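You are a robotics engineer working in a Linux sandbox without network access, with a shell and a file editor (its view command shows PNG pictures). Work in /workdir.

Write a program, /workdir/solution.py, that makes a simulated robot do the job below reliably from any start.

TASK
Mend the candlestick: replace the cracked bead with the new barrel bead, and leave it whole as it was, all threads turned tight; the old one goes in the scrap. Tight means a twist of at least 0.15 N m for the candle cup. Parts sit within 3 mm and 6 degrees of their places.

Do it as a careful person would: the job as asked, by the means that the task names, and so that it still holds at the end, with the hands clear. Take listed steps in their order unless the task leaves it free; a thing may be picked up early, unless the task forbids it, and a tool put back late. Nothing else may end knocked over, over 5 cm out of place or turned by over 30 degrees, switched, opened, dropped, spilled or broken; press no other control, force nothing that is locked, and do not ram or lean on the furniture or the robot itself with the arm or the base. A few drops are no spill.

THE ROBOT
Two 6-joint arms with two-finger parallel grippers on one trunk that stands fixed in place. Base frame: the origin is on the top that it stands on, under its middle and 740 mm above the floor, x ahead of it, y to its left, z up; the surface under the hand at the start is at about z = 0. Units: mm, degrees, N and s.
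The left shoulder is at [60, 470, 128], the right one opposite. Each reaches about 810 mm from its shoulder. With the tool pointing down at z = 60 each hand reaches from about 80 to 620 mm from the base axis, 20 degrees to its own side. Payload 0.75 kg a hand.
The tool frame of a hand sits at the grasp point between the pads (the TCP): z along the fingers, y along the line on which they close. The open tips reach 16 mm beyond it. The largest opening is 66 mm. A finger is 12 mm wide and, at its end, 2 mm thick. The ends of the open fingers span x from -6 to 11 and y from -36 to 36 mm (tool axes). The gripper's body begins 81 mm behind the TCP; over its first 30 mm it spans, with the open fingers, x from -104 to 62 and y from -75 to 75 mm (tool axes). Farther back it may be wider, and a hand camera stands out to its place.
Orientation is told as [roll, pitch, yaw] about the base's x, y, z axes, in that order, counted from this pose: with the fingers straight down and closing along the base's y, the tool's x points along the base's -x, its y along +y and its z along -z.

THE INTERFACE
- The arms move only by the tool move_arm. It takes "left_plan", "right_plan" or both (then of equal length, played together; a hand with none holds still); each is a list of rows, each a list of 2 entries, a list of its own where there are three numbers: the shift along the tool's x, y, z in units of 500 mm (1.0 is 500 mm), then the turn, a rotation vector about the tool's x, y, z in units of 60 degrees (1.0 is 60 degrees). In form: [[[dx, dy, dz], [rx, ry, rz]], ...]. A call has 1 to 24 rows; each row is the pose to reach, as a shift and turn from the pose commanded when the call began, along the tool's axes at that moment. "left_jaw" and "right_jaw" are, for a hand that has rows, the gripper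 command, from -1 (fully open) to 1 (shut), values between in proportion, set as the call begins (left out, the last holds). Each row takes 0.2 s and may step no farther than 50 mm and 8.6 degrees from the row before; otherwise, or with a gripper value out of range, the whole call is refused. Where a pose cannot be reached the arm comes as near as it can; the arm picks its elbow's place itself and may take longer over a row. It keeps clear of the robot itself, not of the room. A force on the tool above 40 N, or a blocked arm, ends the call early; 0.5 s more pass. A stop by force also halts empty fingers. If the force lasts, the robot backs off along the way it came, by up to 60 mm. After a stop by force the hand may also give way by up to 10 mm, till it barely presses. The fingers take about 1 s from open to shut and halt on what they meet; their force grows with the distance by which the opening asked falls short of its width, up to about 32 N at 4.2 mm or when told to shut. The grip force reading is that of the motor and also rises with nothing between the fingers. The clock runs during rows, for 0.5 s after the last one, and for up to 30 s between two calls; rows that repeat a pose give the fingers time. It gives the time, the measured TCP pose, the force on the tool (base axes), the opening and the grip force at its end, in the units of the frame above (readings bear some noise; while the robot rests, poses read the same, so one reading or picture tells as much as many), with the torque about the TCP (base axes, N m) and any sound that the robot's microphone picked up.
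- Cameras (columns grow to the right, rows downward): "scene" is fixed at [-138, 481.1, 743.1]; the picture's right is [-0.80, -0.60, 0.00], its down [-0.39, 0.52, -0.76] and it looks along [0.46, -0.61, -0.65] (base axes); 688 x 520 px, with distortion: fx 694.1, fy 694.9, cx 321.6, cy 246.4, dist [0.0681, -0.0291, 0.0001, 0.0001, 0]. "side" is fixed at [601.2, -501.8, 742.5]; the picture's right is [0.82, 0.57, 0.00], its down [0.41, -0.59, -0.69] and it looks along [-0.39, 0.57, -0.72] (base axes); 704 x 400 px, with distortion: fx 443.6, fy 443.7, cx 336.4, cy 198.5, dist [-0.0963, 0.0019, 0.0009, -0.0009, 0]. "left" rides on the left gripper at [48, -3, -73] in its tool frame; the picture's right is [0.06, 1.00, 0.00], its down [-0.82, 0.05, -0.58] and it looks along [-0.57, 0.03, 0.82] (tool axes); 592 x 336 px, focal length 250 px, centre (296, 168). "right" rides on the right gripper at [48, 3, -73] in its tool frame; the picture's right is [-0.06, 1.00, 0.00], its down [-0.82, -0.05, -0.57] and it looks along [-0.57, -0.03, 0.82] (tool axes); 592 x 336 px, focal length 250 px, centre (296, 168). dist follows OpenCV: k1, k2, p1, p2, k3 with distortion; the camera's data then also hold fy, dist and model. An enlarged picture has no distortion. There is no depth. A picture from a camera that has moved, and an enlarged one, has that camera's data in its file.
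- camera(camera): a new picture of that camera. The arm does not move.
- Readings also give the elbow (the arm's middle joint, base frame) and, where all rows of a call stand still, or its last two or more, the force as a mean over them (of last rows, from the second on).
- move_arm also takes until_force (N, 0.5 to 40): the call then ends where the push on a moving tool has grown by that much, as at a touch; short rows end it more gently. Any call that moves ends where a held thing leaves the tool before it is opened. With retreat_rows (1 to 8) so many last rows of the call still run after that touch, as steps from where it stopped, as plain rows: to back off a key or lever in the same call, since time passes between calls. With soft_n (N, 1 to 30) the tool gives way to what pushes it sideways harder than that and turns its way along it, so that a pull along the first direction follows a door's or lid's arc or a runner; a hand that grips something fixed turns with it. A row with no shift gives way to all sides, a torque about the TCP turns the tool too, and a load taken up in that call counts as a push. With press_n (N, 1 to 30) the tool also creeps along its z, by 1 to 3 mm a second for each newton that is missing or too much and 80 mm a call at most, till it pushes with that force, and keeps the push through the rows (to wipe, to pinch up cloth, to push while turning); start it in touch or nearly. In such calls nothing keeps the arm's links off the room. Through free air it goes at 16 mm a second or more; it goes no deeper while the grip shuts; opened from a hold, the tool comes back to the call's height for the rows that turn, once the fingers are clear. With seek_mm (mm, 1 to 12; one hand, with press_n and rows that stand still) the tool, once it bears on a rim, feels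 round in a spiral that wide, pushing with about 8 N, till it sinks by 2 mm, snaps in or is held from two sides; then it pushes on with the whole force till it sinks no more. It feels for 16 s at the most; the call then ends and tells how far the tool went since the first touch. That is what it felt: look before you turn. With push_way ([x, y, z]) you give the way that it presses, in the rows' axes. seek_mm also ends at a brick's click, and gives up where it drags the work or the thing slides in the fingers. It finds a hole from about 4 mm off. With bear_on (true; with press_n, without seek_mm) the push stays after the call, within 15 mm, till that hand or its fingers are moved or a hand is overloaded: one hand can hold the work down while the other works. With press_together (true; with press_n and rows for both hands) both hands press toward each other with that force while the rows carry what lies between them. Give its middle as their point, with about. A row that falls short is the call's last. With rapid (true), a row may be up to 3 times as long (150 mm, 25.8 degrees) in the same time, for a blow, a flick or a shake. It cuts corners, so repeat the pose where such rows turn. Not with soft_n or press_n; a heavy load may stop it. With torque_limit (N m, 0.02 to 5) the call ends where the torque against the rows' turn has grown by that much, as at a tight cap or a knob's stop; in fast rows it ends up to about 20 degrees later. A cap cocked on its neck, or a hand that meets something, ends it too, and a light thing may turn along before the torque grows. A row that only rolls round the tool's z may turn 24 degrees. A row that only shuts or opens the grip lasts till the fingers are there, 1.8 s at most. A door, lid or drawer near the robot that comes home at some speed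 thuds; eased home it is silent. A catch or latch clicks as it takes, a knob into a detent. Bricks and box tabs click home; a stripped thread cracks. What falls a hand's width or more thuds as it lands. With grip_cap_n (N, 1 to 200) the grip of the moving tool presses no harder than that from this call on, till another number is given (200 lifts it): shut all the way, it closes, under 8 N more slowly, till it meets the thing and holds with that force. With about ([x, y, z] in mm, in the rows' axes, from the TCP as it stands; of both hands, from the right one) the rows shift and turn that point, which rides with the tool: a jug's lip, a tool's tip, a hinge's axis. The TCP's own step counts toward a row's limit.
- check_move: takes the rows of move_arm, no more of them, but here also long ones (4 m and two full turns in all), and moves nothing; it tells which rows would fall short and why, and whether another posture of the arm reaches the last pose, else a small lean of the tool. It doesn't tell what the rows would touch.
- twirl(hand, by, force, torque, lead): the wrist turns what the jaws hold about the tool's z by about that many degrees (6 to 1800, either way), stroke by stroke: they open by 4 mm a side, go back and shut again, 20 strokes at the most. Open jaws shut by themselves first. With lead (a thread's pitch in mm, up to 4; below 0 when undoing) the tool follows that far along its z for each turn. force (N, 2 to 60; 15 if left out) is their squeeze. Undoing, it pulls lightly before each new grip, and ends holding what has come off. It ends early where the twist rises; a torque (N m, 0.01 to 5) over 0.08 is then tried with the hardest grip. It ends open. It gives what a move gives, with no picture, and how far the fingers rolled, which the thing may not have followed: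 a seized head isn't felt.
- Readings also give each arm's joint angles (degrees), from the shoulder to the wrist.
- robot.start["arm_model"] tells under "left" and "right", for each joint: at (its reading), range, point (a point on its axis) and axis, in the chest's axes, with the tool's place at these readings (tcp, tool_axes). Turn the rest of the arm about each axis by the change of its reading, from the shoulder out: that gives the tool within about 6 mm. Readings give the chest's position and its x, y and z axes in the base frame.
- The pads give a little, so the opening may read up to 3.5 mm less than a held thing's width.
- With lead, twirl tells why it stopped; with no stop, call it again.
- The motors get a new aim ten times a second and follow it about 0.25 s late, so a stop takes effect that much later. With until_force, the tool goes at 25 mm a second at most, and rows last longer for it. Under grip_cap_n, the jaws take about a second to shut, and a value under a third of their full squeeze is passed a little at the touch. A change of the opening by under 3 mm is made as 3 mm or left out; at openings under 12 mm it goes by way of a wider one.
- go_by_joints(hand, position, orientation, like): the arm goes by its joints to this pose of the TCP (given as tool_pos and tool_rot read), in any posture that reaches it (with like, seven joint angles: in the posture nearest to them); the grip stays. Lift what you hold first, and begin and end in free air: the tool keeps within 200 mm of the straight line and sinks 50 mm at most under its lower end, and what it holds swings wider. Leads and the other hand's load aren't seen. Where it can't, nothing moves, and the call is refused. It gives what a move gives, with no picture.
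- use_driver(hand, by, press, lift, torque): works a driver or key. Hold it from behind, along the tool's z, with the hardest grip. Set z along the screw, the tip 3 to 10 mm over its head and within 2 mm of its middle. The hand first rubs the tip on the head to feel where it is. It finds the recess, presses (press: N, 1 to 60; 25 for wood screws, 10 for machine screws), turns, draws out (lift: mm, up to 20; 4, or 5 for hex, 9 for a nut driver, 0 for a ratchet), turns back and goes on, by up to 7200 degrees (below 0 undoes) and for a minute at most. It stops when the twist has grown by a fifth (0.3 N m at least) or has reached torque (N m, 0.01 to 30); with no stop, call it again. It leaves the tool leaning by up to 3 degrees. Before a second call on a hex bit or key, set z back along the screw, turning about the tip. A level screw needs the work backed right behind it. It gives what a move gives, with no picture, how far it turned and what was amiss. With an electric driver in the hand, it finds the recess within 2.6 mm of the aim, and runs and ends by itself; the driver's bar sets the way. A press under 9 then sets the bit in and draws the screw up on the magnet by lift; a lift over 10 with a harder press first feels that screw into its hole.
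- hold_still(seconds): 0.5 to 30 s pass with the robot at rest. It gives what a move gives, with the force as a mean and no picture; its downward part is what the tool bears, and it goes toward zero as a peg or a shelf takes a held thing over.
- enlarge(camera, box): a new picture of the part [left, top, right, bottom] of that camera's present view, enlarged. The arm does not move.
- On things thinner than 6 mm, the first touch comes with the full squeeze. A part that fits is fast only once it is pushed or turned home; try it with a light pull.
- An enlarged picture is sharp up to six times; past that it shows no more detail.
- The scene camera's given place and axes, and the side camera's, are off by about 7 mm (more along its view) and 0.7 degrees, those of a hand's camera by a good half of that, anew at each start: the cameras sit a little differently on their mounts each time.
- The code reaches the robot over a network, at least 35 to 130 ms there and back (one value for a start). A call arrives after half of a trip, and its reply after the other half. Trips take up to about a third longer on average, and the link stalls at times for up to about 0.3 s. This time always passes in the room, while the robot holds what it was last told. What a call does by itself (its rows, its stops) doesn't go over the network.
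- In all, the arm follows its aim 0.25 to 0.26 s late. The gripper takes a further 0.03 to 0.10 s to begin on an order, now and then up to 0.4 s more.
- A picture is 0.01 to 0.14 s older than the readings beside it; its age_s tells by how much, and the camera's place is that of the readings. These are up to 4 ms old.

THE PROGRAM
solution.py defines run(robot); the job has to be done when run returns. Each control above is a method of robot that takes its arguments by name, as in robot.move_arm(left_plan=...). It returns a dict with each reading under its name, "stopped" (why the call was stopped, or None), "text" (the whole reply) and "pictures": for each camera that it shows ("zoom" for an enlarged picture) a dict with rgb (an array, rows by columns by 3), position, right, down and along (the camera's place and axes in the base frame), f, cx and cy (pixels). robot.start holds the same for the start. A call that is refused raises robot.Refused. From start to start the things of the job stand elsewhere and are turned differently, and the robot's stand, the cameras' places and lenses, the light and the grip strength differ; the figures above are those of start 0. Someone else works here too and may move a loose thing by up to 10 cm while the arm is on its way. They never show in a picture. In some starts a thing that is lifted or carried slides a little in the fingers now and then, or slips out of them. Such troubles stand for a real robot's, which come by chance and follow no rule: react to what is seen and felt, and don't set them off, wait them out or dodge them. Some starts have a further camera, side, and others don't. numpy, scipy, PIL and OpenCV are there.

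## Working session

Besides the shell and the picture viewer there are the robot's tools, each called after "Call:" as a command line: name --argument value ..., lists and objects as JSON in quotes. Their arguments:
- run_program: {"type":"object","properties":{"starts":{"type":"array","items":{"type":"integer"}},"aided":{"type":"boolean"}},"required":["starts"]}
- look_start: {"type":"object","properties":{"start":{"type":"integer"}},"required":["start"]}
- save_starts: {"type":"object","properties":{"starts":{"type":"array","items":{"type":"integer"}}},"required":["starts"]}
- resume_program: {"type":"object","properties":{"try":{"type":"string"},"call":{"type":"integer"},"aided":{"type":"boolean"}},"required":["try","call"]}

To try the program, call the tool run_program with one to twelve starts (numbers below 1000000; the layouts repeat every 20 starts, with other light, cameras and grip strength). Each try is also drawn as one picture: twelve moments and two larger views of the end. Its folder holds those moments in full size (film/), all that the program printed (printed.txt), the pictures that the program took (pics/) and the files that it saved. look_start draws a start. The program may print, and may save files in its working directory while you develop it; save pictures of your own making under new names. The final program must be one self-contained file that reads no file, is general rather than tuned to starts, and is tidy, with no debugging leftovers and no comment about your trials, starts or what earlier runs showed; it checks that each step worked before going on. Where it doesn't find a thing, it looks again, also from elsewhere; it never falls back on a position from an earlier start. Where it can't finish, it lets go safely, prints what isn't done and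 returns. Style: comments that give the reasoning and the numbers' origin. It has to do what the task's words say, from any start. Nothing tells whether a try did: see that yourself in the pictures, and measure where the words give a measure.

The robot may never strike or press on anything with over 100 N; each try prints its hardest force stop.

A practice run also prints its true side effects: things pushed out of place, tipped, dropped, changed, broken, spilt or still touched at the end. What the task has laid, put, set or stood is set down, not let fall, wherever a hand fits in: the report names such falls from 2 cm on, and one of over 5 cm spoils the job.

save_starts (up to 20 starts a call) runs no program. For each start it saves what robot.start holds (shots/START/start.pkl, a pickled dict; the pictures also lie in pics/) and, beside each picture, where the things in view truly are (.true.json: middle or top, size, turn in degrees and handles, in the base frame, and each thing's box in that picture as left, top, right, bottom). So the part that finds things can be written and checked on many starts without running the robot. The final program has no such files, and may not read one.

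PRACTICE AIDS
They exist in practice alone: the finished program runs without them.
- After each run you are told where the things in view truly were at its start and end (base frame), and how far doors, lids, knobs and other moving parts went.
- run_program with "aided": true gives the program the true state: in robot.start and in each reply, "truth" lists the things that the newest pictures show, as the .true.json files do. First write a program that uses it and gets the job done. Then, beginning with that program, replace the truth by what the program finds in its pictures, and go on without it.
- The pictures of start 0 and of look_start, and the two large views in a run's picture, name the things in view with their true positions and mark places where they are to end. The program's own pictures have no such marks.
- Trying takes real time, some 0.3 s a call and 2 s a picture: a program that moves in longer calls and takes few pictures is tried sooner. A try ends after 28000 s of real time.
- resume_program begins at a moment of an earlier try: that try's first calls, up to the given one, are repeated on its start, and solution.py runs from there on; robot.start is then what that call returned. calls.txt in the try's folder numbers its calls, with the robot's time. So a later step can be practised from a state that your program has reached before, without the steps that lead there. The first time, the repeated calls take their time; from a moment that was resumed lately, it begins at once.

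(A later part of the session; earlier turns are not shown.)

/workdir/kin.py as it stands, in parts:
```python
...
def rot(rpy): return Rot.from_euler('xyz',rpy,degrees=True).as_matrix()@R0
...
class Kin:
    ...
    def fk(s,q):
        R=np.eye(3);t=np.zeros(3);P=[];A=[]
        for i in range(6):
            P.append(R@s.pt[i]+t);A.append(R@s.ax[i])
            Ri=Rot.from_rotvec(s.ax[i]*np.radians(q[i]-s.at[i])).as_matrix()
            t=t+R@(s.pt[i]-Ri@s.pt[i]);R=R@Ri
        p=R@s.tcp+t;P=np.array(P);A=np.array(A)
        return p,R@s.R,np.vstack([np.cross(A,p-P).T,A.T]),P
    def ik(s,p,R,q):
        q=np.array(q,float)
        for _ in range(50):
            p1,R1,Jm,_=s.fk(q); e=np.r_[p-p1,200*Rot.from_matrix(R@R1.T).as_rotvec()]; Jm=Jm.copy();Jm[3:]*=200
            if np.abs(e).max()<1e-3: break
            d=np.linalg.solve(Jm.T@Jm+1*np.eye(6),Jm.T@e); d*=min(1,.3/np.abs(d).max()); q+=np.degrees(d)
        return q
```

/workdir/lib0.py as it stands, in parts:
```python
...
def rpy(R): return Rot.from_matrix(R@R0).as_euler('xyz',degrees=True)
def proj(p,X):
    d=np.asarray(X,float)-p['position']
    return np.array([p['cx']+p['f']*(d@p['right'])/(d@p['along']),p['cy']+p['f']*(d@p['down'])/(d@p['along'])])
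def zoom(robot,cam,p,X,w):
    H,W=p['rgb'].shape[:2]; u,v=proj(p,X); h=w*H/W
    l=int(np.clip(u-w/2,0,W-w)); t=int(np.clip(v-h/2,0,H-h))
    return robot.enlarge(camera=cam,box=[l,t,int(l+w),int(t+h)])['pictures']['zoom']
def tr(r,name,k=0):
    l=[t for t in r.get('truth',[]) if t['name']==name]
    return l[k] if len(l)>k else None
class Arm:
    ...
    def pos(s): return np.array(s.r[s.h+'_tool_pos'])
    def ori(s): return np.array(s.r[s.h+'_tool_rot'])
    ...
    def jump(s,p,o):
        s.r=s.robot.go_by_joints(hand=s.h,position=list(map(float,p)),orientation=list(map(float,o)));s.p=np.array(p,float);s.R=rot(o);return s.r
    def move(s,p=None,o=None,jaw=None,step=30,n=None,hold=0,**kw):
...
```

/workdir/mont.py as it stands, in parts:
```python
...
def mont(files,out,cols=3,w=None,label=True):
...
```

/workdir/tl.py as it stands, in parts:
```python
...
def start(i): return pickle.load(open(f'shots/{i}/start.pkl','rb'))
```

```bash
cd /workdir; cat > vis0.py <<'E'
import numpy as np, cv2, json
from scipy.spatial.transform import Rotation as Rot
np.set_printoptions(precision=2,suppress=True,linewidth=200)
def rv(w): return Rot.from_rotvec(w).as_matrix()
def unit(v): return v/np.linalg.norm(v,axis=-1,keepdims=True)
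def ramp(x,a,b): return np.clip((x-a)/(b-a),0,1)
def load(path):
    p=json.load(open(path[:-4]+'.json')); p={k:(np.array(v) if isinstance(v,list) else v) for k,v in p.items()}
    p['rgb']=cv2.imread(path)[:,:,::-1].copy(); return p
class View:
    def __init__(s,p):
        s.rgb=p['rgb'].astype(np.float32); s.pos=np.array(p['position'],float)
        s.R=Rot.from_matrix(np.array([p['right'],p['down'],p['along']]).T).as_matrix()
        s.f=p['f']; s.c=np.array([p['cx'],p['cy']]); s.size=np.array(s.rgb.shape[1::-1])
        if p.get('dist') is not None:
            K=np.array([[p['f'],0,p['cx']],[0,p.get('fy',p['f']),p['cy']],[0,0,1]]); K2=K.copy();K2[1,1]=p['f']
            s.rgb=cv2.undistort(s.rgb,K,np.array(p['dist'],float),None,K2)
    def px(s,X):
        d=(X-s.pos)@s.R; return s.c+s.f*d[...,:2]/np.maximum(d[...,2:],1.)
    def ray(s,uv):
        uv=(np.asarray(uv,float)-s.c)/s.f; return unit(np.concatenate([uv,np.ones_like(uv[...,:1])],-1)@s.R.T)
HUE={'blue':(226,18,.42),'green':(148,28,.35),'orange':(29,14,.5),'purple':(272,24,.35),'brass':(42,18,.38),'red':(358,14,.42)}
def member(rgb,c):
    h,s,v=cv2.split(cv2.cvtColor(np.ascontiguousarray(rgb,np.float32)/255,cv2.COLOR_RGB2HSV))
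    h0,dh,s0=HUE[c]
    return ramp(np.abs((h-h0+180)%360-180),dh+6,dh-2)*ramp(s,s0-.08,s0+.08)*ramp(v*s,.04,.09)
def ball(r,h,n=11):
    z=np.linspace(-h/2,h/2,n); return np.c_[np.sqrt(r*r-z*z),z+h/2]
def barrel(r,re,h,n=11):
    z=np.linspace(-1,1,n); return np.c_[r-(r-re)*z*z,(z+1)*h/2]
P=lambda *a: np.array(a,float)
SHAPE={'foot':[('brass',P((56,0),(56,5),(50,10),(14,22)))],
 'green':[('green',ball(21,32))],'spacer':[('brass',P((11.5,0),(13.5,2),(13.5,10),(11.5,12)))],
 'blue':[('blue',barrel(18,12,30))],'orange':[('orange',ball(17.5,27))],
 'purple':[('purple',P((10,0),(15,6),(15,14),(10,20)))],'pan':[('brass',P((10,0),(25,2.5),(28,5),(28,14)))],
 'cup':[('brass',P((9,0),(9,12))),('brass',P((9,12),(14.5,16),(14.5,36))),('brass',P((14.5,36),(16,38),(16,40)))]}
STACK=[('foot',0),('green',30),('spacer',62),('blue',74),('spacer',104),('orange',116),('purple',143),('pan',163),('cup',168)]
ANG=np.linspace(0,2*np.pi,64,endpoint=False)
def frame(a):
    e=unit(np.cross(a,[1,0,0] if abs(a[0])<.8 else [0,1,0])); return e,np.cross(a,e)
def pieces(stack,base,axis=np.array([0,0,1.])):
    return [(c,pr,base+axis*z,axis) for n,z in stack for c,pr in SHAPE[n]]
def outline(v,pcs,step=5):
    out=[]
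    for i,(c,pr,b,a) in enumerate(pcs):
        e1,e2=frame(a); ring=np.cos(ANG)[:,None]*e1+np.sin(ANG)[:,None]*e2
        X=(b+pr[:,1,None,None]*a+pr[:,0,None,None]*ring).reshape(-1,3)
        if ((X-v.pos)@v.R[:,2]).min()<10: continue
        uv=v.px(X); k=cv2.convexHull(uv.astype(np.float32),returnPoints=False)[:,0]; k=np.r_[k,k[0]]
        d=np.diff(uv[k],axis=0); l=np.linalg.norm(d,axis=1)+1e-9; L=np.r_[0,np.cumsum(l)]
        s=np.arange(0,L[-1],step); j=np.minimum(np.searchsorted(L,s,side='right')-1,len(l)-1); t=((s-L[j])/l[j])[:,None]
        Y=X[k[j]]*(1-t)+X[k[j+1]]*t; n=np.c_[d[j,1],-d[j,0]]/l[j,None]; q=v.px(Y)
        n*=np.sign(((q-uv.mean(0))*n).sum(1))[:,None]
        ok=((q>3)&(q<v.size-4)).all(1); Y,n=Y[ok],n[ok]
        toward=unit(v.pos-Y); side=unit(n@v.R[:,:2].T)
        T=np.r_[np.arange(-20,30,1.5),np.arange(30,220,4.)]
        S=(Y+.4*side)[:,None]+toward[:,None]*T[:,None]; ok=np.ones(len(Y),bool)
        for m,(c2,p2,b2,a2) in enumerate(pcs):
            if m==i: continue
            z=(S-b2)@a2; r2=((S-b2)**2).sum(-1)-z*z
            hit=r2<(np.interp(z,p2[:,1],p2[:,0],left=0,right=0))**2
            ok&=~(hit if c2==c else hit[:,T>-2]).any(1)
        out.append((i,Y[ok],n[ok]))
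    return out
def edges(v,Y,n,c,reach):
    w=4; s=np.arange(-reach-w,reach+w+1.); q=v.px(Y); t=np.c_[-n[:,1],n[:,0]]; g=0
    for k in(-1.5,0,1.5):
        m=((q+k*t)[:,None]+n[:,None]*s[:,None]-0.5).astype(np.float32)
        g=g+cv2.remap(v.rgb,m[...,0],m[...,1],cv2.INTER_LINEAR,borderMode=cv2.BORDER_REPLICATE)/3
    m=member(g,c); cs=np.c_[np.zeros(len(m)),np.cumsum(m,1)]; i=np.arange(w,len(s)-w)
    st=(cs[:,i]-cs[:,i-w]-(cs[:,i+w+1]-cs[:,i+1]))/w
    gr=np.zeros(m.shape); gr[:,1:-1]=np.linalg.norm(g[:,2:]-g[:,:-2],axis=2)
    sc=np.maximum(st,0)*np.sqrt(gr[:,i])*(1-.4*(s[i]/reach)**2); b=sc.argmax(1); r=np.arange(len(b)); j=i[b]
    W=np.stack([gr[r,j+k] for k in range(-2,3)],1)**2
    off=s[j]+(W*np.arange(-2,3)).sum(1)/(W.sum(1)+1e-6)
    return off,(st[r,b]>.4)&(gr[r,j]>8)
def fitcam(vs,pcs,reaches=(10,6,4,2.5,1.5,1,1),sig=(.1,20)):
    pos0=vs[0].pos.copy(); x=np.zeros(6)
    for reach in reaches:
        A=[];B=[];I=[]
        for v in vs:
            for i,Y,n in outline(v,pcs):
                if len(Y)<2: continue
                z=(Y-v.pos)@v.R[:,2]; k=v.f/z
                off,ok=edges(v,Y,n,pcs[i][0],int(max(3,reach*k.mean())))
                N=(np.c_[n,-((v.px(Y)-v.c)*n).sum(1)/v.f])@v.R.T
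                A.append(-np.c_[np.cross(Y-v.pos,N),N][ok]);B.append((off/k)[ok]);I.append(np.full(ok.sum(),i))
        A=np.vstack(A);B=np.concatenate(B);I=np.concatenate(I);d=np.zeros(6);Pr=np.diag(1/np.repeat(sig,3)**2)
        for sc in np.geomspace(reach,max(reach/5,.25),6):
            w=1/(1+((B-A@d)/sc)**2)**2/1.**2
            d=np.linalg.solve(A.T@(A*w[:,None])+Pr,A.T@(w*B)-Pr@x)
        x+=d
        for v in vs: v.R=rv(d[:3])@v.R; v.pos=v.pos+d[3:]
    e=B-A@d
    return x,len(B),np.median(np.abs(e)),{i:round(float(np.median(e[I==i])),2) for i in map(int,set(I))}
def coarse(v,pcs,reach):
    tot=0; k=v.f/((pcs[len(pcs)//2][2]-v.pos)@v.R[:,2]); sc=min(1,1/k); im=cv2.resize(v.rgb,None,fx=sc,fy=sc,interpolation=cv2.INTER_AREA); m=int(reach*k*sc)
    lab=np.full(im.shape[:2],-1,np.int32)
    for i in np.argsort([-abs((v.pos-b)@a-pr[:,1].mean()) for c,pr,b,a in pcs]):
        c,pr,b,a=pcs[i]; e1,e2=frame(a); ring=np.cos(ANG)[:,None]*e1+np.sin(ANG)[:,None]*e2
        X=(b+pr[:,1,None,None]*a+pr[:,0,None,None]*ring).reshape(-1,3)
        cv2.fillConvexPoly(lab,cv2.convexHull((v.px(X)*sc).astype(np.int32)),list(HUE).index(c))
    for j,c in enumerate(HUE):
        t=(lab==j).astype(np.float32)
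        if t.sum()<5: continue
        tot=tot+cv2.matchTemplate(cv2.copyMakeBorder(member(im,c),m,m,m,m,cv2.BORDER_CONSTANT),t,cv2.TM_CCORR)/np.sqrt(t.sum())
    j=np.array(np.unravel_index(tot.argmax(),tot.shape))[::-1]-m
    q=v.px(pcs[len(pcs)//2][2]); return np.cross(v.ray(q+j/sc),v.ray(q))
def draw(v,pcs,k=1):
    im=cv2.resize(v.rgb[:,:,::-1].astype(np.uint8),None,fx=k,fy=k)
    for i,Y,n in outline(v,pcs,4/k):
        for q in v.px(Y): cv2.circle(im,(int(q[0]*k),int(q[1]*k)),0,(255,0,255),-1)
    return im
E
cat > t1.py <<'E'
from vis0 import *; import glob; from mont import mont
pcs=pieces(STACK,np.array([305,-40,0.])); ims=[]; rect=[]
for a,b in zip(sorted(glob.glob('runs/004_start0/pics/0*left.png'))[1:],sorted(glob.glob('runs/004_start0/pics/*zoom.png'))):
    v=View(load(a));z=View(load(b));R=v.R.copy();p=v.pos.copy()
    w=coarse(v,pcs,30); v.R=rv(w)@v.R; z.R=rv(w)@z.R
    fitcam([v,z],pcs)
    x,n,e,d=fitcam([v,z],pcs,(1,1,1))
    print(p,v.pos-p,Rot.from_matrix(v.R@R.T).as_rotvec(degrees=True),n,round(e,2),d); ims.append(draw(z,pcs))
    np.savez(b[:-4]+'_pose.npz',R=z.R,pos=z.pos)
mont(ims,'v/m.png',3)
E
python3 t1.py
```

```text
[232.5 111.8 198. ] [ 3.83 -7.73 -2.13] [ 0.1   0.04 -0.19] 259 0.08 {3: -0.27, 4: -0.26, 5: -0.56, 6: -0.27, 7: -0.13, 9: 0.05, 10: 0.0}
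[234.1 107.6 178.9] [ 3.21 -7.98 -1.17] [ 0.43  0.12 -0.09] 345 0.15 {3: 0.07, 4: -0.12, 5: -0.3, 6: -0.57, 7: 0.01, 8: 0.06, 9: 0.06, 10: 0.01}
[233.9 107.8 152.6] [ 4.35 -5.5  -0.13] [ 0.85  0.33 -0.99] 209 0.33 {1: -0.87, 2: 0.27, 3: 0.13, 4: 0.04, 5: -0.37, 6: -0.45, 7: -0.05, 9: -0.02, 10: 0.09}
[234.5 107.5 140.3] [ 3.71 -7.53  0.17] [ 0.8   0.33 -0.56] 319 0.28 {0: -0.14, 1: -0.6, 2: 0.01, 3: -0.02, 4: 0.03, 5: -0.39, 6: -0.47, 7: -0.03, 9: -0.12, 10: -0.02}
[234.4 107.5 135.6] [ 4.22 -7.26 -0.34] [ 0.63  0.34 -0.78] 294 0.27 {0: 0.25, 1: -0.58, 2: 0.06, 3: 0.08, 4: 0.06, 5: -0.32, 6: -0.51, 7: -0.05, 9: -0.11, 10: -0.1}
[231.9 107.6 105.7] [ 5.15 -7.14  3.06] [ 1.65  0.59 -0.88] 287 0.39 {0: 0.79, 1: -0.55, 2: 0.01, 3: 0.14, 4: -0.2, 5: -0.35, 6: -0.42, 7: -0.19, 9: -0.14}
[231.3 107.4  86.8] [ 2.5  -5.21 -8.45] [-1.19 -0.69 -0.24] 284 0.29 {0: 0.06, 1: -0.62, 2: 0.3, 3: 0.12, 4: -0.0, 5: -0.15, 6: -0.61, 7: 0.62}
```

View /workdir/v/m.png

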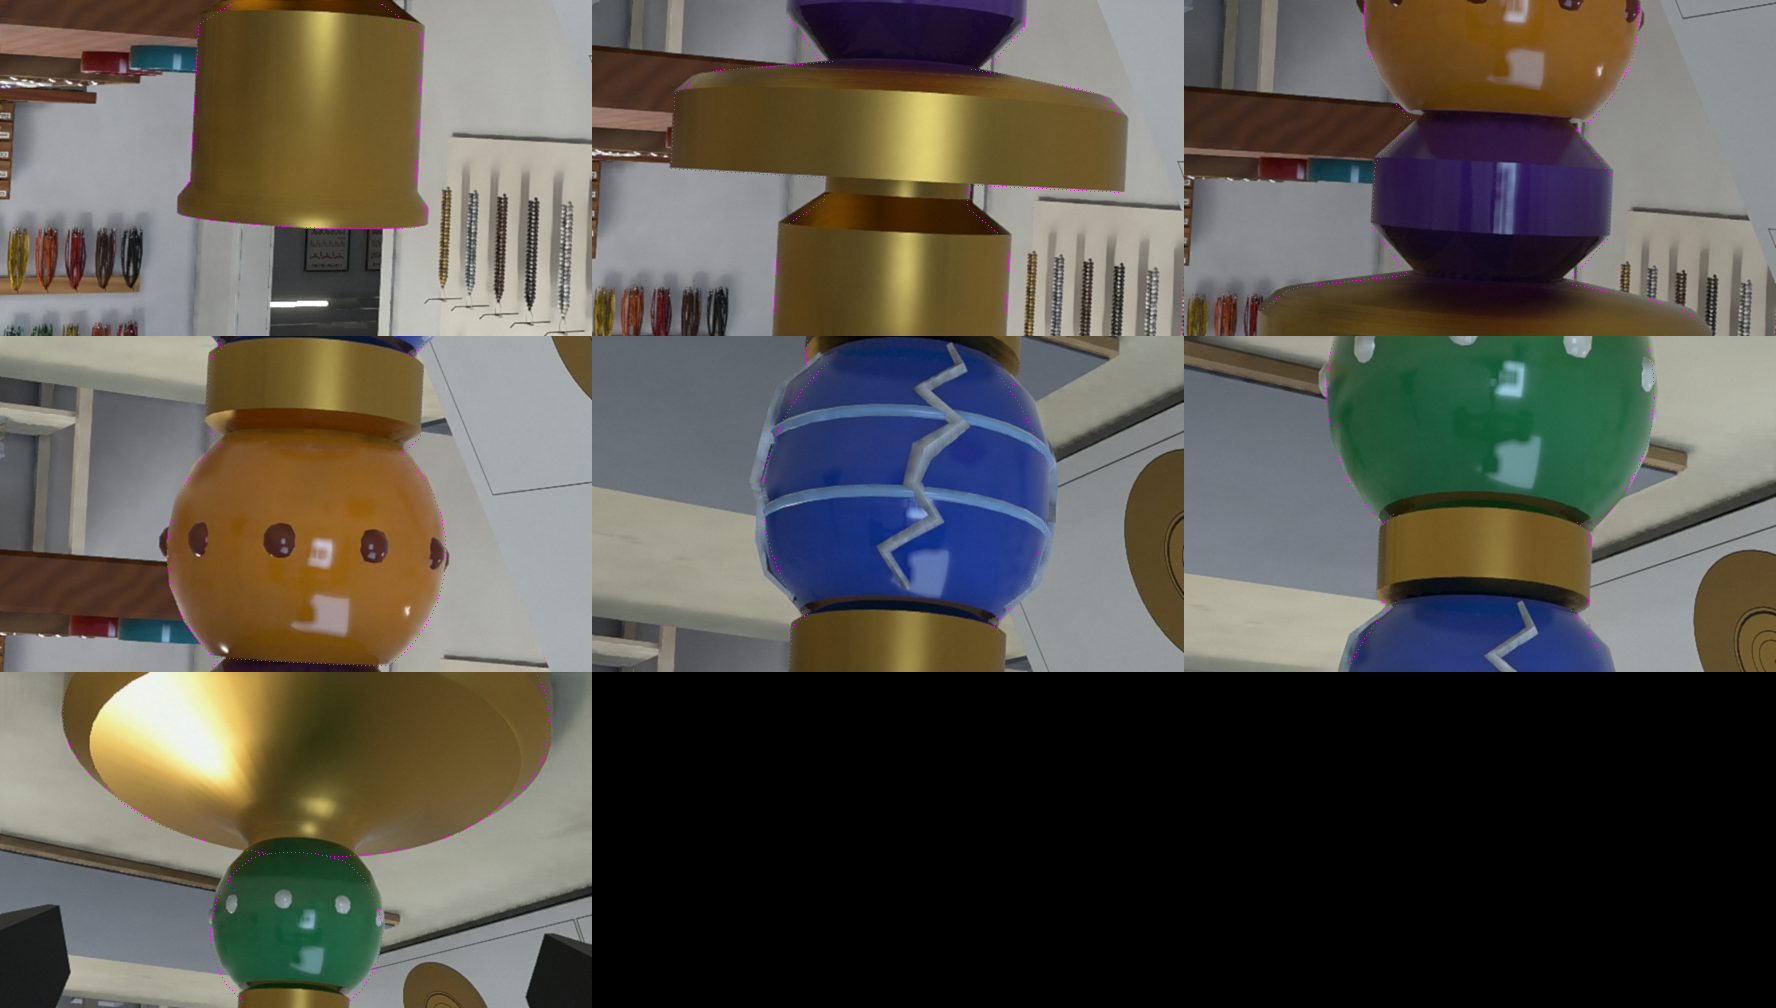

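```bash
cd /workdir; cat > e.py <<'E'
def toolR(az,tilt,roll=0):
    return Rot.from_euler('z',az,degrees=True).as_matrix()@rot([0,-tilt,0])@Rot.from_euler('z',roll,degrees=True).as_matrix()
def run(robot):
    A={h:Arm(robot,h) for h in('left','right')}
    S=np.array(tr(robot.start,'candle cup')['centre']);S[2]=0
    rng=np.random.default_rng(1);log=[]
    home={'left':[220,330,300],'right':[220,-380,300]}
    for h in A: A[h].jump(home[h],[0,0,0])
    for h in A:
        a=A[h];K=Kin(robot.start['arm_model'][h]); sh=K.pt[1]; az0=np.degrees(np.arctan2(*(S-sh)[1::-1]))
        q=np.array(a.r[h+'_joint angles'])[J]
        poses=[]
        while len(poses)<26:
            tilt=rng.choice([0,0,15,30,40,50]); az=az0+rng.uniform(-1,1)*(80 if tilt<20 else 40); R=toolR(az,tilt)@Rot.from_rotvec(rng.normal(0,3,3),degrees=True).as_matrix()
            along=R@np.array([-.57,0,.82]); cam=S+[0,0,rng.uniform(70,130)]-along*rng.uniform(170,300)+rng.normal(0,15,3)
            p=cam-R@[48,0,-73]
            if p[2]<130 or (np.hypot(*(p-S)[:2])<90 and p[2]<255) or p[0]>S[0]+30 or p[0]<150: continue
            q0=np.array([np.degrees(np.arctan2(abs(p[1]-sh[1]),p[0]-sh[0])),0,80,0,70,0]);qq=K.ik(p,R,q0)
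            if np.linalg.norm(K.fk(qq)[0]-p)>.1 or not 25<qq[4]<118 or qq[2]<25 or abs(qq[3])>70 or abs(qq[5])>160: continue
            poses.append((p,R,qq))
        poses.sort(key=lambda t:t[2][5])
        a.jump(poses[0][0]*[1,1,0]+[0,0,300],rpy(poses[0][1]))
        for p,R,qq in poses:
            ps=a.p+(p-a.p)*np.linspace(0,1,20)[:,None]
            if ((np.hypot(*(ps-S)[:,:2].T)<80)&(ps[:,2]<250)).any(): continue
            a.move(p,rpy(R))
            if a.r['stopped'] or 'short' in a.r['text']:
                print(a.r['text'].split('\n')[-3:],a.r['stopped']); a.jump(p,rpy(R))
            r0=a.r
            cam=dict(position=a.pos()+rot(a.ori())@[48,0,-73]); 
            r=robot.camera(camera=h)
            log.append((h,a.p.copy(),a.R.copy(),{k:v for k,v in r0.items() if k.startswith(h)},{k:v for k,v in r.items() if k.startswith(h)},r['pictures'][h]))
        a.move(a.p*[1,1,0]+[0,0,290])
        a.jump(home[h],[0,0,0])
    print(r.keys(),r['text'])
    pickle.dump((robot.start['arm_model'],robot.start['truth'],log),open('log.pkl','wb'))
E
cat lib0.py kin.py e.py > solution.py
```

```text
(no output)
```

Call:
run_program --starts '[0,3,9]' --aided true

```text
start 0: the program ran to its end; ended at 94 s after 110 calls; force stops 0; side effects: none; picture: runs/005_start0/film.png
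truly, at the start (base frame, mm): green ball bead middle [305.0, -40.0, 46.0], turned -90.0 degrees; brass spacer middle [305.0, -40.0, 68.0], turned -90.0 degrees; barrel bead middle [264.0, 175.0, 15.0], turned -21.0 degrees; brass spacer middle [305.0, -40.0, 110.0], turned -90.0 degrees; orange ball bead middle [305.0, -40.0, 129.0], turned -90.0 degrees; purple cone bead middle [305.0, -40.0, 153.0], turned -90.0 degrees; drip pan middle [305.0, -40.0, 170.0], turned -90.0 degrees; candle cup middle [305.0, -40.0, 188.0], turned -90.0 degrees; cracked bead middle [305.0, -40.0, 89.0], turned -90.0 degrees; scrap top [365.0, 160.0, 4.0], turned -90.0 degrees; candlestick foot middle [305.0, -40.0, 88.0], turned -90.0 degrees; scrap tray middle [365.0, 160.0, 11.0], turned -90.0 degrees; bead board middle [300.0, -255.0, 3.0], turned -90.0 degrees; leaflet middle [547.0, -82.0, 133.0], turned -89.0 degrees; square stone middle [253.0, 502.0, 13.0], turned -101.0 degrees; oval stone middle [193.0, 502.0, 14.0], turned -112.0 degrees
truly, at the end (base frame, mm): green ball bead middle [305.0, -40.0, 46.0], turned -90.0 degrees; brass spacer middle [305.0, -40.0, 68.0], turned -90.0 degrees; barrel bead middle [264.0, 175.0, 15.0], turned -21.0 degrees; brass spacer middle [305.0, -40.0, 110.0], turned -90.0 degrees; orange ball bead middle [305.0, -40.0, 129.0], turned -90.0 degrees; purple cone bead middle [305.0, -40.0, 153.0], turned -90.0 degrees; drip pan middle [305.0, -40.0, 170.0], turned -90.0 degrees; candle cup middle [305.0, -40.0, 188.0], turned -90.0 degrees; cracked bead middle [305.0, -40.0, 89.0], turned -90.0 degrees; scrap top [365.0, 160.0, 4.0], turned -90.0 degrees; bead board middle [300.0, -255.0, 3.0], turned -90.0 degrees; oval stone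 middle [193.0, 502.0, 14.0], turned -112.0 degrees; square stone middle [253.0, 502.0, 13.0], turned -101.0 degrees; square stone middle [193.0, 560.0, 13.0], turned -73.0 degrees; scrap tray middle [365.0, 160.0, 11.0], turned -90.0 degrees; round stone middle [253.0, 560.0, 14.0], turned -90.0 degrees
dict_keys(['stopped', 'text', 'taken', 'truth', 'pictures']) taken

start 3: the program ran to its end; ended at 86 s after 110 calls; force stops 0; side effects: none; picture: runs/005_start3/film.png
truly, at the start (base frame, mm): green ball bead middle [355.0, -90.0, 46.0], turned -90.0 degrees; brass spacer middle [355.0, -90.0, 68.0], turned -90.0 degrees; barrel bead middle [288.0, -3.0, 15.0], turned 89.0 degrees; brass spacer middle [355.0, -90.0, 110.0], turned -90.0 degrees; orange ball bead middle [355.0, -90.0, 129.0], turned -90.0 degrees; purple cone bead middle [355.0, -90.0, 153.0], turned -90.0 degrees; drip pan middle [355.0, -90.0, 170.0], turned -90.0 degrees; candle cup middle [355.0, -90.0, 188.0], turned -90.0 degrees; cracked bead middle [355.0, -90.0, 89.0], turned -90.0 degrees; scrap top [393.0, 49.0, 4.0], turned -90.0 degrees; scrap tray middle [393.0, 49.0, 11.0], turned -90.0 degrees; candlestick foot middle [355.0, -90.0, 88.0], turned -90.0 degrees; bead board middle [350.0, -305.0, 3.0], turned -90.0 degrees; leaflet middle [606.0, -60.0, 133.0], turned -88.0 degrees
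truly, at the end (base frame, mm): green ball bead middle [355.0, -90.0, 46.0], turned -90.0 degrees; brass spacer middle [355.0, -90.0, 68.0], turned -90.0 degrees; barrel bead middle [288.0, -3.0, 15.0], turned 89.0 degrees; brass spacer middle [355.0, -90.0, 110.0], turned -90.0 degrees; orange ball bead middle [355.0, -90.0, 129.0], turned -90.0 degrees; purple cone bead middle [355.0, -90.0, 153.0], turned -90.0 degrees; drip pan middle [355.0, -90.0, 170.0], turned -90.0 degrees; candle cup middle [355.0, -90.0, 188.0], turned -90.0 degrees; cracked bead middle [355.0, -90.0, 89.0], turned -90.0 degrees; scrap top [393.0, 49.0, 4.0], turned -90.0 degrees; bead board middle [350.0, -305.0, 3.0], turned -90.0 degrees; jewel box lid middle [425.0, 510.0, 23.0], turned -90.0 degrees; candlestick foot middle [355.0, -90.0, 88.0], turned -90.0 degrees; scrap tray middle [393.0, 49.0, 11.0], turned -90.0 degrees
dict_keys(['stopped', 'text', 'taken', 'truth', 'pictures']) taken

start 9: the program ran to its end; ended at 88 s after 110 calls; force stops 0; side effects: none; picture: runs/005_start9/film.png
truly, at the start (base frame, mm): green ball bead middle [305.0, -90.0, 46.0], turned -90.0 degrees; brass spacer middle [305.0, -90.0, 68.0], turned -90.0 degrees; barrel bead middle [202.0, 162.0, 15.0], turned 70.0 degrees; brass spacer middle [305.0, -90.0, 110.0], turned -90.0 degrees; orange ball bead middle [305.0, -90.0, 129.0], turned -90.0 degrees; purple cone bead middle [305.0, -90.0, 153.0], turned -90.0 degrees; drip pan middle [305.0, -90.0, 170.0], turned -90.0 degrees; candle cup middle [305.0, -90.0, 188.0], turned -90.0 degrees; cracked bead middle [305.0, -90.0, 89.0], turned -90.0 degrees; scrap top [365.0, 110.0, 4.0], turned -90.0 degrees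; candlestick foot middle [305.0, -90.0, 88.0], turned -90.0 degrees; scrap tray middle [365.0, 110.0, 11.0], turned -90.0 degrees; leaflet middle [552.0, -106.0, 133.0], turned -87.0 degrees; bead board middle [300.0, -305.0, 3.0], turned -90.0 degrees
truly, at the end (base frame, mm): green ball bead middle [305.0, -90.0, 46.0], turned -90.0 degrees; brass spacer middle [305.0, -90.0, 68.0], turned -90.0 degrees; barrel bead middle [202.0, 162.0, 15.0], turned 70.0 degrees; brass spacer middle [305.0, -90.0, 110.0], turned -90.0 degrees; orange ball bead middle [305.0, -90.0, 129.0], turned -90.0 degrees; purple cone bead middle [305.0, -90.0, 153.0], turned -90.0 degrees; drip pan middle [305.0, -90.0, 170.0], turned -90.0 degrees; candle cup middle [305.0, -90.0, 188.0], turned -90.0 degrees; cracked bead middle [305.0, -90.0, 89.0], turned -90.0 degrees; scrap top [365.0, 110.0, 4.0], turned -90.0 degrees; oval stone middle [193.0, 452.0, 14.0], turned -112.0 degrees; square stone middle [253.0, 452.0, 13.0], turned -101.0 degrees; bead board middle [300.0, -305.0, 3.0], turned -90.0 degrees; square stone middle [193.0, 510.0, 13.0], turned -73.0 degrees; round stone middle [253.0, 510.0, 14.0], turned -90.0 degrees; stone board middle [223.0, 510.0, 3.0], turned -90.0 degrees
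dict_keys(['stopped', 'text', 'taken', 'truth', 'pictures']) taken
```

```bash
cd /workdir; ls runs
```

```text
002_start0
003_start0
004_start0
005_start0
005_start3
005_start9
```

```bash
cd /workdir; cat > t2.py <<'E'
from vis0 import *; import pickle,sys; from mont import mont; from kin import *
import vis0
vis0.SHAPE['green']=[('green',ball(20.5,32))];vis0.SHAPE['orange']=[('orange',ball(17.2,27))];vis0.SHAPE['purple']=[('purple',P((9,0),(14.7,6),(14.7,14),(9,20)))]
vis0.SHAPE['foot']=[('brass',P((56,0),(56,5),(50,10),(14,22)))]
res={}
for st in (0,3,9):
    m,T,log=pickle.load(open(f'runs/005_start{st}/log.pkl','rb')); T={t['name']:t for t in T}
    S=np.array(T['candle cup']['centre'])*[1,1,0]; B=np.array(T['barrel bead']['centre'])*[1,1,0]
    pcs=pieces(STACK,S); ims=[]
    for k,(h,p,R,r0,r,pic) in enumerate(log):
        v=View(pic); Rc=v.R.copy(); pc=v.pos.copy()
        v.R=rv(coarse(v,pcs,40))@v.R
        fitcam([v],pcs); x,n,e,d=fitcam([v],pcs,(2,1,1))
        res[st,k]=(v.R.copy(),v.pos.copy(),n,e)
        q=np.array(r0[h+'_joint angles'])[J]
        if k%3==0: print(st,h,q.round(0),v.pos-pc,Rot.from_matrix(v.R@Rc.T).as_rotvec(degrees=True),n,round(e,2))
        if k%6==0: ims.append(draw(v,pcs+pieces([('blue',0)],B)))
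    mont(ims,f'v/m{st}.png',3)
pickle.dump(res,open('fit005.pkl','wb'))
E
time python3 t2.py
```

```text
0 left [ 47.   6. 111.  54.  40. -87.] [ 2.19 -7.62 -1.1 ] [ 0.7   0.25 -1.38] 167 0.33
0 left [ 43.   4. 101.  24.  62. -64.] [ 0.9  -4.25 -8.87] [-0.62  0.38 -0.09] 148 0.29
0 left [ 46.   9.  96.  26.  59. -55.] [-0.42 -6.58 -5.6 ] [0.03 0.17 0.22] 175 0.34
0 left [ 56.  14.  90.  12.  64. -33.] [ -1.52 -11.41  -3.82] [1.65 0.03 1.37] 174 0.31
0 left [64. 11. 86.  0. 69. -9.] [ 1.12 -5.42 -6.36] [ 0.06 -0.66  0.66] 193 0.3
0 left [ 66.  21.  58.  -2. 103.   3.] [ 2.98 -4.76 -7.19] [ 0.38 -0.81  0.36] 143 0.42
0 left [ 78.  -1.  99. -17.  62.  36.] [ 3.46 -4.67 -6.27] [-0.07 -1.28  0.61] 146 0.27
0 left [ 80.  11. 105. -41.  43.  67.] [ 6.3  -6.32 -5.02] [-0.24 -1.23  0.73] 178 0.24
0 left [ 86.  39.  38. -19. 104.  86.] [ 2.87 -0.13 -7.84] [ 0.69 -2.1   0.22] 152 0.35
0 right [ 40.  -1.  89.  11.  84. -59.] [-3.58  1.11  2.06] [-2.91 -2.34 -0.98] 117 0.51
0 right [ 55.   2. 106.   1.  65. -38.] [-2.64  2.15  1.79] [-2.06 -2.64  0.06] 137 0.41
0 right [ 54.   8.  90.   1.  81. -25.] [-4.12  1.37  1.52] [-1.94 -2.96 -0.73] 160 0.35
0 right [ 63. -13. 111.   2.  66.  17.] [-5.6  -1.25 -2.63] [-1.09 -3.74  0.09] 143 0.44
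0 right [ 70.  12.  69.   2. 104.  32.] [-5.33  3.1  -2.33] [-1.29 -3.76 -0.33] 133 0.38
0 right [ 75. -19. 122. -13.  58.  34.] [-3.93  0.64 -1.33] [-0.37 -3.56  0.76] 126 0.39
0 right [ 77. -21. 128. -24.  48.  46.] [-3.27 -0.89 -4.38] [ 0.22 -3.93  1.64] 140 0.31
0 right [ 82.  -7. 120. -26.  53.  61.] [1.33 2.71 3.71] [-0.79 -1.94  2.22] 145 0.38
3 left [ 47.  18.  96.  50.  42. -80.] [ 1.47 -1.31  0.77] [ 1.37 -1.22  0.45] 173 0.37
3 left [ 44.  15.  86.  22.  63. -59.] [-1.29 -2.86 -1.64] [-0.11 -2.14  1.46] 148 0.29
3 left [ 47.  21.  78.  24.  63. -50.] [-1.73 -1.9  -2.45] [-0.46 -1.98  1.56] 175 0.3
3 left [ 50.   8.  97.  18.  52. -34.] [-1.13 -2.83 -1.27] [-0.36 -2.09  0.98] 148 0.31
3 left [ 59.  10. 102.   8.  34. -15.] [ 0.83 -5.69  5.02] [ 0.48 -1.28 -0.47] 187 0.35
3 left [ 60.   4. 102.   1.  47.  -7.] [-1.48 -0.9  -3.3 ] [-1.63 -2.33 -0.17] 149 0.25
3 left [ 68.   4. 108.  -7.  42.  16.] [ 2.12 -2.53  3.62] [-0.66 -0.96 -1.2 ] 154 0.34
3 left [ 76.  23.  89. -37.  46.  60.] [-2.74  2.9  -2.1 ] [-1.77 -1.41 -3.99] 180 0.19
3 left [ 88.  16.  96. -44.  56.  79.] [-3.38  2.19  3.38] [-1.41  0.07 -2.9 ] 136 0.48
3 right [ 28.   6.  91.  19.  81. -79.] [-0.39 -3.43  8.18] [-1.56 -0.9  -0.2 ] 133 0.28
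3 right [ 37. -11. 120.  20.  55. -56.] [ -4.76 -10.44   3.9 ] [ 0.08 -0.43 -0.48] 157 0.34
3 right [ 49.   5.  80.  -2.  97. -31.] [-1.99 -4.22  8.19] [-0.07 -0.94  1.16] 133 0.4
3 right [ 54. -15. 112.   2.  67.  16.] [-9.25 -7.28  5.99] [ 0.67 -1.18  0.78] 133 0.39
3 right [ 61.   8.  75.   3. 102.  32.] [-9.71 -2.27  6.7 ] [ 0.26 -1.29  1.17] 124 0.32
3 right [ 67. -10. 120. -18.  48.  41.] [-11.15  -6.3    2.92] [ 0.97 -0.6   1.38] 166 0.36
3 right [62.  8. 76.  3. 96. 53.] [-10.35   0.35   6.62] [ 0.47 -1.21  0.76] 133 0.37
3 right [ 69.  25.  42.  -5. 115.  78.] [-10.04   4.6    4.97] [ 0.79 -0.91  0.88] 112 0.5
9 left [ 51.  14. 101.  51.  41. -82.] [-0.41  3.02  5.39] [ 0.3  -1.39 -0.43] 168 0.34
9 left [ 47.  12.  91.  22.  62. -60.] [-0.04  3.26  3.71] [-0.9  -1.28 -0.43] 145 0.32
9 left [ 50.  17.  84.  24.  61. -52.] [-1.73 -0.96  6.5 ] [ 0.07 -1.39 -0.27] 173 0.3
9 left [ 54.   4. 102.  19.  50. -35.] [-2.54  3.02  3.32] [-1.17 -1.38 -0.38] 148 0.34
9 left [ 63.   6. 107.   8.  32. -15.] [-1.98  2.12  5.14] [-1.19 -1.1  -1.21] 180 0.18
9 left [ 64.   0. 107.   1.  45.  -8.] [-1.1   4.41  2.31] [-1.9  -1.21 -1.55] 139 0.28
9 left [ 70.   1. 107.  -2.  40.  14.] [-2.18  3.    5.85] [-1.4  -0.88 -1.54] 152 0.27
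9 left [ 84.  27.  64. -14.  81.  62.] [-6.15  2.52  7.7 ] [-1.59 -0.74 -1.85] 142 0.27
9 left [ 85.  43.  35. -18. 100.  70.] [-4.95  1.1  12.2 ] [-1.4   0.42 -1.79] 144 0.42
9 right [ 34.  -9.  98.  12.  83. -62.] [-2.69  4.88 -2.23] [-3.46 -1.52  0.15] 123 0.46
9 right [ 50.  -6. 115.   1.  64. -39.] [-1.52  1.86 -2.85] [-2.32 -2.1   0.47] 127 0.24
9 right [ 50.   0. 100.   1.  80. -26.] [-2.31  0.2  -2.67] [-2.27 -2.31 -0.15] 165 0.3
9 right [ 60. -21. 118.   2.  67.  18.] [-2.82  3.23 -5.52] [-2.37 -3.5  -0.14] 145 0.35
9 right [ 68.   3.  82.   2. 101.  33.] [-1.08  4.66 -6.04] [-2.21 -3.35 -0.33] 136 0.28
9 right [ 75. -28. 128. -15.  60.  36.] [ 0.59  3.96 -5.86] [-1.62 -4.16  0.4 ] 142 0.3
9 right [ 77. -30. 135. -24.  52.  47.] [ 2.25  4.56 -4.97] [-1.56 -4.24  0.56] 147 0.29
9 right [ 72.  14.  57.   1. 113.  77.] [ 3.53  3.19 -8.48] [-2.13 -2.72 -0.42] 117 0.43
real	0m34.423s
user	0m33.796s
sys	0m1.269s
```

View /workdir/v/m3.png

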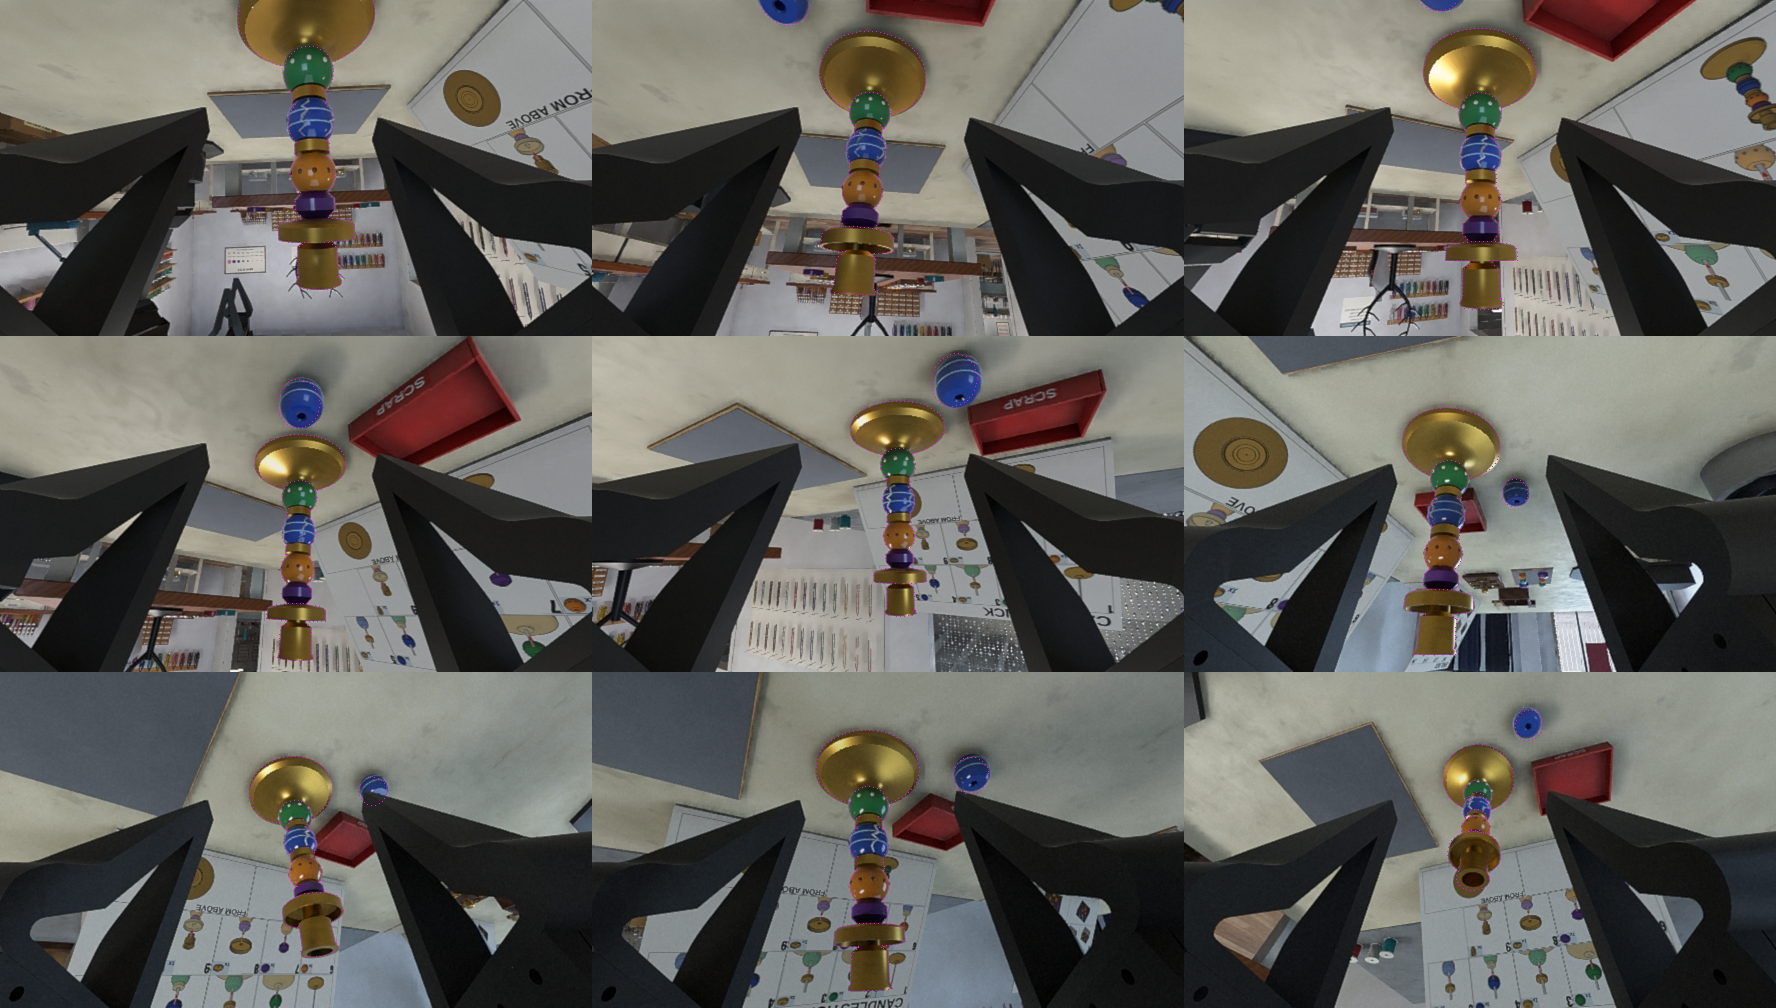

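```bash
cd /workdir; cat > t3.py <<'E'
from vis0 import *; import pickle,sys,glob; from mont import mont; from kin import *
import vis0
names='fr fz1 fr2 fz2 gr gre sr sc br bre orr ore pr pre pz nr nz1 nr1 nz2 cr cs cz1 cz2 lr lz1 lz2 bias'.split()
x=np.array([56,5,50,10,20.5,13,13.5,2,18,12,17.2,10.8,14.7,9,6,28,2.5,25,5,14.5,9,12,16,16,36,38,0])
def ell(r,re,h,n=11):
    z=np.linspace(-1,1,n); return np.c_[np.sqrt(r*r-(r*r-re*re)*z*z),(z+1)*h/2]
def shape(x):
    d=dict(zip(names,x)); globals().update(d)
    return {'foot':[('brass',P((fr,0),(fr,fz1),(fr2,fz2),(14,22)))],
 'green':[('green',ell(gr,gre,32))],'spacer':[('brass',P((sr-sc,0),(sr,sc),(sr,12-sc),(sr-sc,12)))],
 'blue':[('blue',barrel(br,bre,30))],'orange':[('orange',ell(orr,ore,27))],
 'purple':[('purple',P((pre,0),(pr,pz),(pr,20-pz),(pre,20)))],'pan':[('brass',P((10,0),(nr1,nz1),(nr,nz2),(nr,14)))],
 'cup':[('brass',P((cs,0),(cs,cz1))),('brass',P((cs,cz1),(cr,cz2),(cr,lz1))),('brass',P((cr,lz1),(lr,lz2),(lr,40)))]}
res=pickle.load(open('fit005.pkl','rb')); G=[]
for st in (0,3,9):
    m,T,log=pickle.load(open(f'runs/005_start{st}/log.pkl','rb')); T={t['name']:t for t in T}
    S=np.array(T['candle cup']['centre'])*[1,1,0]
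    for k,(h,p,R,r0,r,pic) in enumerate(log):
        if k%3: continue
        v=View(pic); v.R,v.pos=res[st,k][:2]; G.append(([v],S))
for a,b in zip(sorted(glob.glob('runs/004_start0/pics/0*left.png'))[1:],sorted(glob.glob('runs/004_start0/pics/*zoom.png'))):
    v=View(load(a));z=View(load(b));d=np.load(b[:-4]+'_pose.npz');v.R=d['R'].copy();z.R=d['R'].copy();v.pos=d['pos'].copy();z.pos=d['pos'].copy();G.append(([v,z],np.array([305,-40,0.])))
x0=x.copy()
for it in range(6):
    H=np.eye(len(x))/1.**2; g=-(x-x0)/1.**2; keep=[];E=[]
    D=[]
    for j in range(len(x)):
        xx=x.copy();xx[j]+=.01; vis0.SHAPE.update(shape(xx)); D.append([p[1] for p in pieces(STACK,np.zeros(3))])
    vis0.SHAPE.update(shape(x))
    for vs,S in G:
        pcs=pieces(STACK,S); fitcam(vs,pcs,(1.5,1),sig=(.02,5));A=[];B=[];C=[]
        for v in vs:
          for i,Y,n in outline(v,pcs,3):
            if len(Y)<2: continue
            k=v.f/((Y-v.pos)@v.R[:,2]); off,ok=edges(v,Y,n,pcs[i][0],int(max(3,1.5*k.mean())))
            N=(np.c_[n,-((v.px(Y)-v.c)*n).sum(1)/v.f])@v.R.T
            prf=pcs[i][1]; rel=Y-pcs[i][2]; z=rel[:,2]; rad=unit(rel*[1,1,0])
            Jp=np.stack([(np.interp(z,prf[:,1],(D[j][i]-prf)[:,0])*(rad*N).sum(1)+np.interp(z,prf[:,1],(D[j][i]-prf)[:,1])*N[:,2])/.01 for j in range(len(x))],1); Jp[:,-1]=1/k
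            w=np.minimum(k,4)[ok]
            A.append(-np.c_[np.cross(Y-v.pos,N),N][ok]*w[:,None]);B.append(((off-x[-1])/k)[ok]*w);C.append(Jp[ok]*w[:,None])
        A=np.vstack(A);B=np.concatenate(B);C=np.vstack(C);w=1/(1+(B/.7)**2);E.append(np.median(abs(B)))
        A=A*w[:,None];B=B*w;C=C*w[:,None]
        Pj=np.linalg.solve(A.T@A+np.diag([100]*3+[.01]*3),A.T@np.c_[C,B]); Cp=C-A@Pj[:,:-1];Bp=B-A@Pj[:,-1]
        H+=Cp.T@Cp;g+=Cp.T@Bp
    x=x+np.linalg.solve(H,g); print(np.mean(E),' '.join(f'{n}={a:.2f}' for n,a in zip(names,x)))
vis0.SHAPE.update(shape(x))
mont([draw(vs[-1],pieces(STACK,S)) for vs,S in G[-4:]],'v/m.png',2)
E
time python3 t3.py
```

```text
0.3809325596579949 fr=56.11 fz1=6.10 fr2=50.47 fz2=10.33 gr=20.33 gre=12.97 sr=13.44 sc=1.90 br=17.92 bre=12.13 orr=17.12 ore=10.60 pr=14.60 pre=8.89 pz=6.00 nr=27.90 nz1=2.70 nr1=25.04 nz2=5.06 cr=14.45 cs=8.98 cz1=11.24 cz2=15.97 lr=15.91 lz1=35.88 lz2=38.11 bias=-0.08
0.3112040119044019 fr=56.20 fz1=6.65 fr2=50.41 fz2=10.73 gr=20.25 gre=12.97 sr=13.40 sc=1.84 br=17.86 bre=12.21 orr=17.06 ore=10.49 pr=14.55 pre=8.83 pz=6.01 nr=27.83 nz1=2.83 nr1=25.03 nz2=5.07 cr=14.41 cs=8.96 cz1=10.91 cz2=15.77 lr=15.88 lz1=35.85 lz2=38.21 bias=-0.09
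0.26420301635632193 fr=56.22 fz1=6.98 fr2=50.50 fz2=10.93 gr=20.22 gre=12.98 sr=13.38 sc=1.81 br=17.81 bre=12.28 orr=17.03 ore=10.44 pr=14.53 pre=8.80 pz=6.01 nr=27.80 nz1=2.85 nr1=24.99 nz2=5.09 cr=14.41 cs=8.94 cz1=10.85 cz2=15.54 lr=15.88 lz1=35.78 lz2=38.34 bias=-0.10
0.24736593763997722 fr=56.21 fz1=7.15 fr2=50.59 fz2=11.03 gr=20.21 gre=12.97 sr=13.37 sc=1.79 br=17.77 bre=12.36 orr=17.01 ore=10.42 pr=14.52 pre=8.78 pz=6.01 nr=27.80 nz1=2.86 nr1=24.95 nz2=5.10 cr=14.40 cs=8.91 cz1=10.82 cz2=15.36 lr=15.88 lz1=35.73 lz2=38.39 bias=-0.10
0.24668151976476835 fr=56.19 fz1=7.26 fr2=50.58 fz2=11.15 gr=20.20 gre=12.93 sr=13.36 sc=1.79 br=17.75 bre=12.40 orr=17.00 ore=10.41 pr=14.51 pre=8.77 pz=6.01 nr=27.79 nz1=2.87 nr1=24.94 nz2=5.11 cr=14.40 cs=8.88 cz1=10.89 cz2=15.08 lr=15.88 lz1=35.70 lz2=38.41 bias=-0.09
0.24634130377806657 fr=56.18 fz1=7.32 fr2=50.52 fz2=11.25 gr=20.20 gre=12.91 sr=13.35 sc=1.79 br=17.73 bre=12.46 orr=16.99 ore=10.39 pr=14.51 pre=8.76 pz=6.01 nr=27.79 nz1=2.87 nr1=24.92 nz2=5.13 cr=14.39 cs=8.90 cz1=10.96 cz2=14.97 lr=15.87 lz1=35.66 lz2=38.45 bias=-0.08
real	0m26.782s
user	0m26.584s
sys	0m0.364s
```

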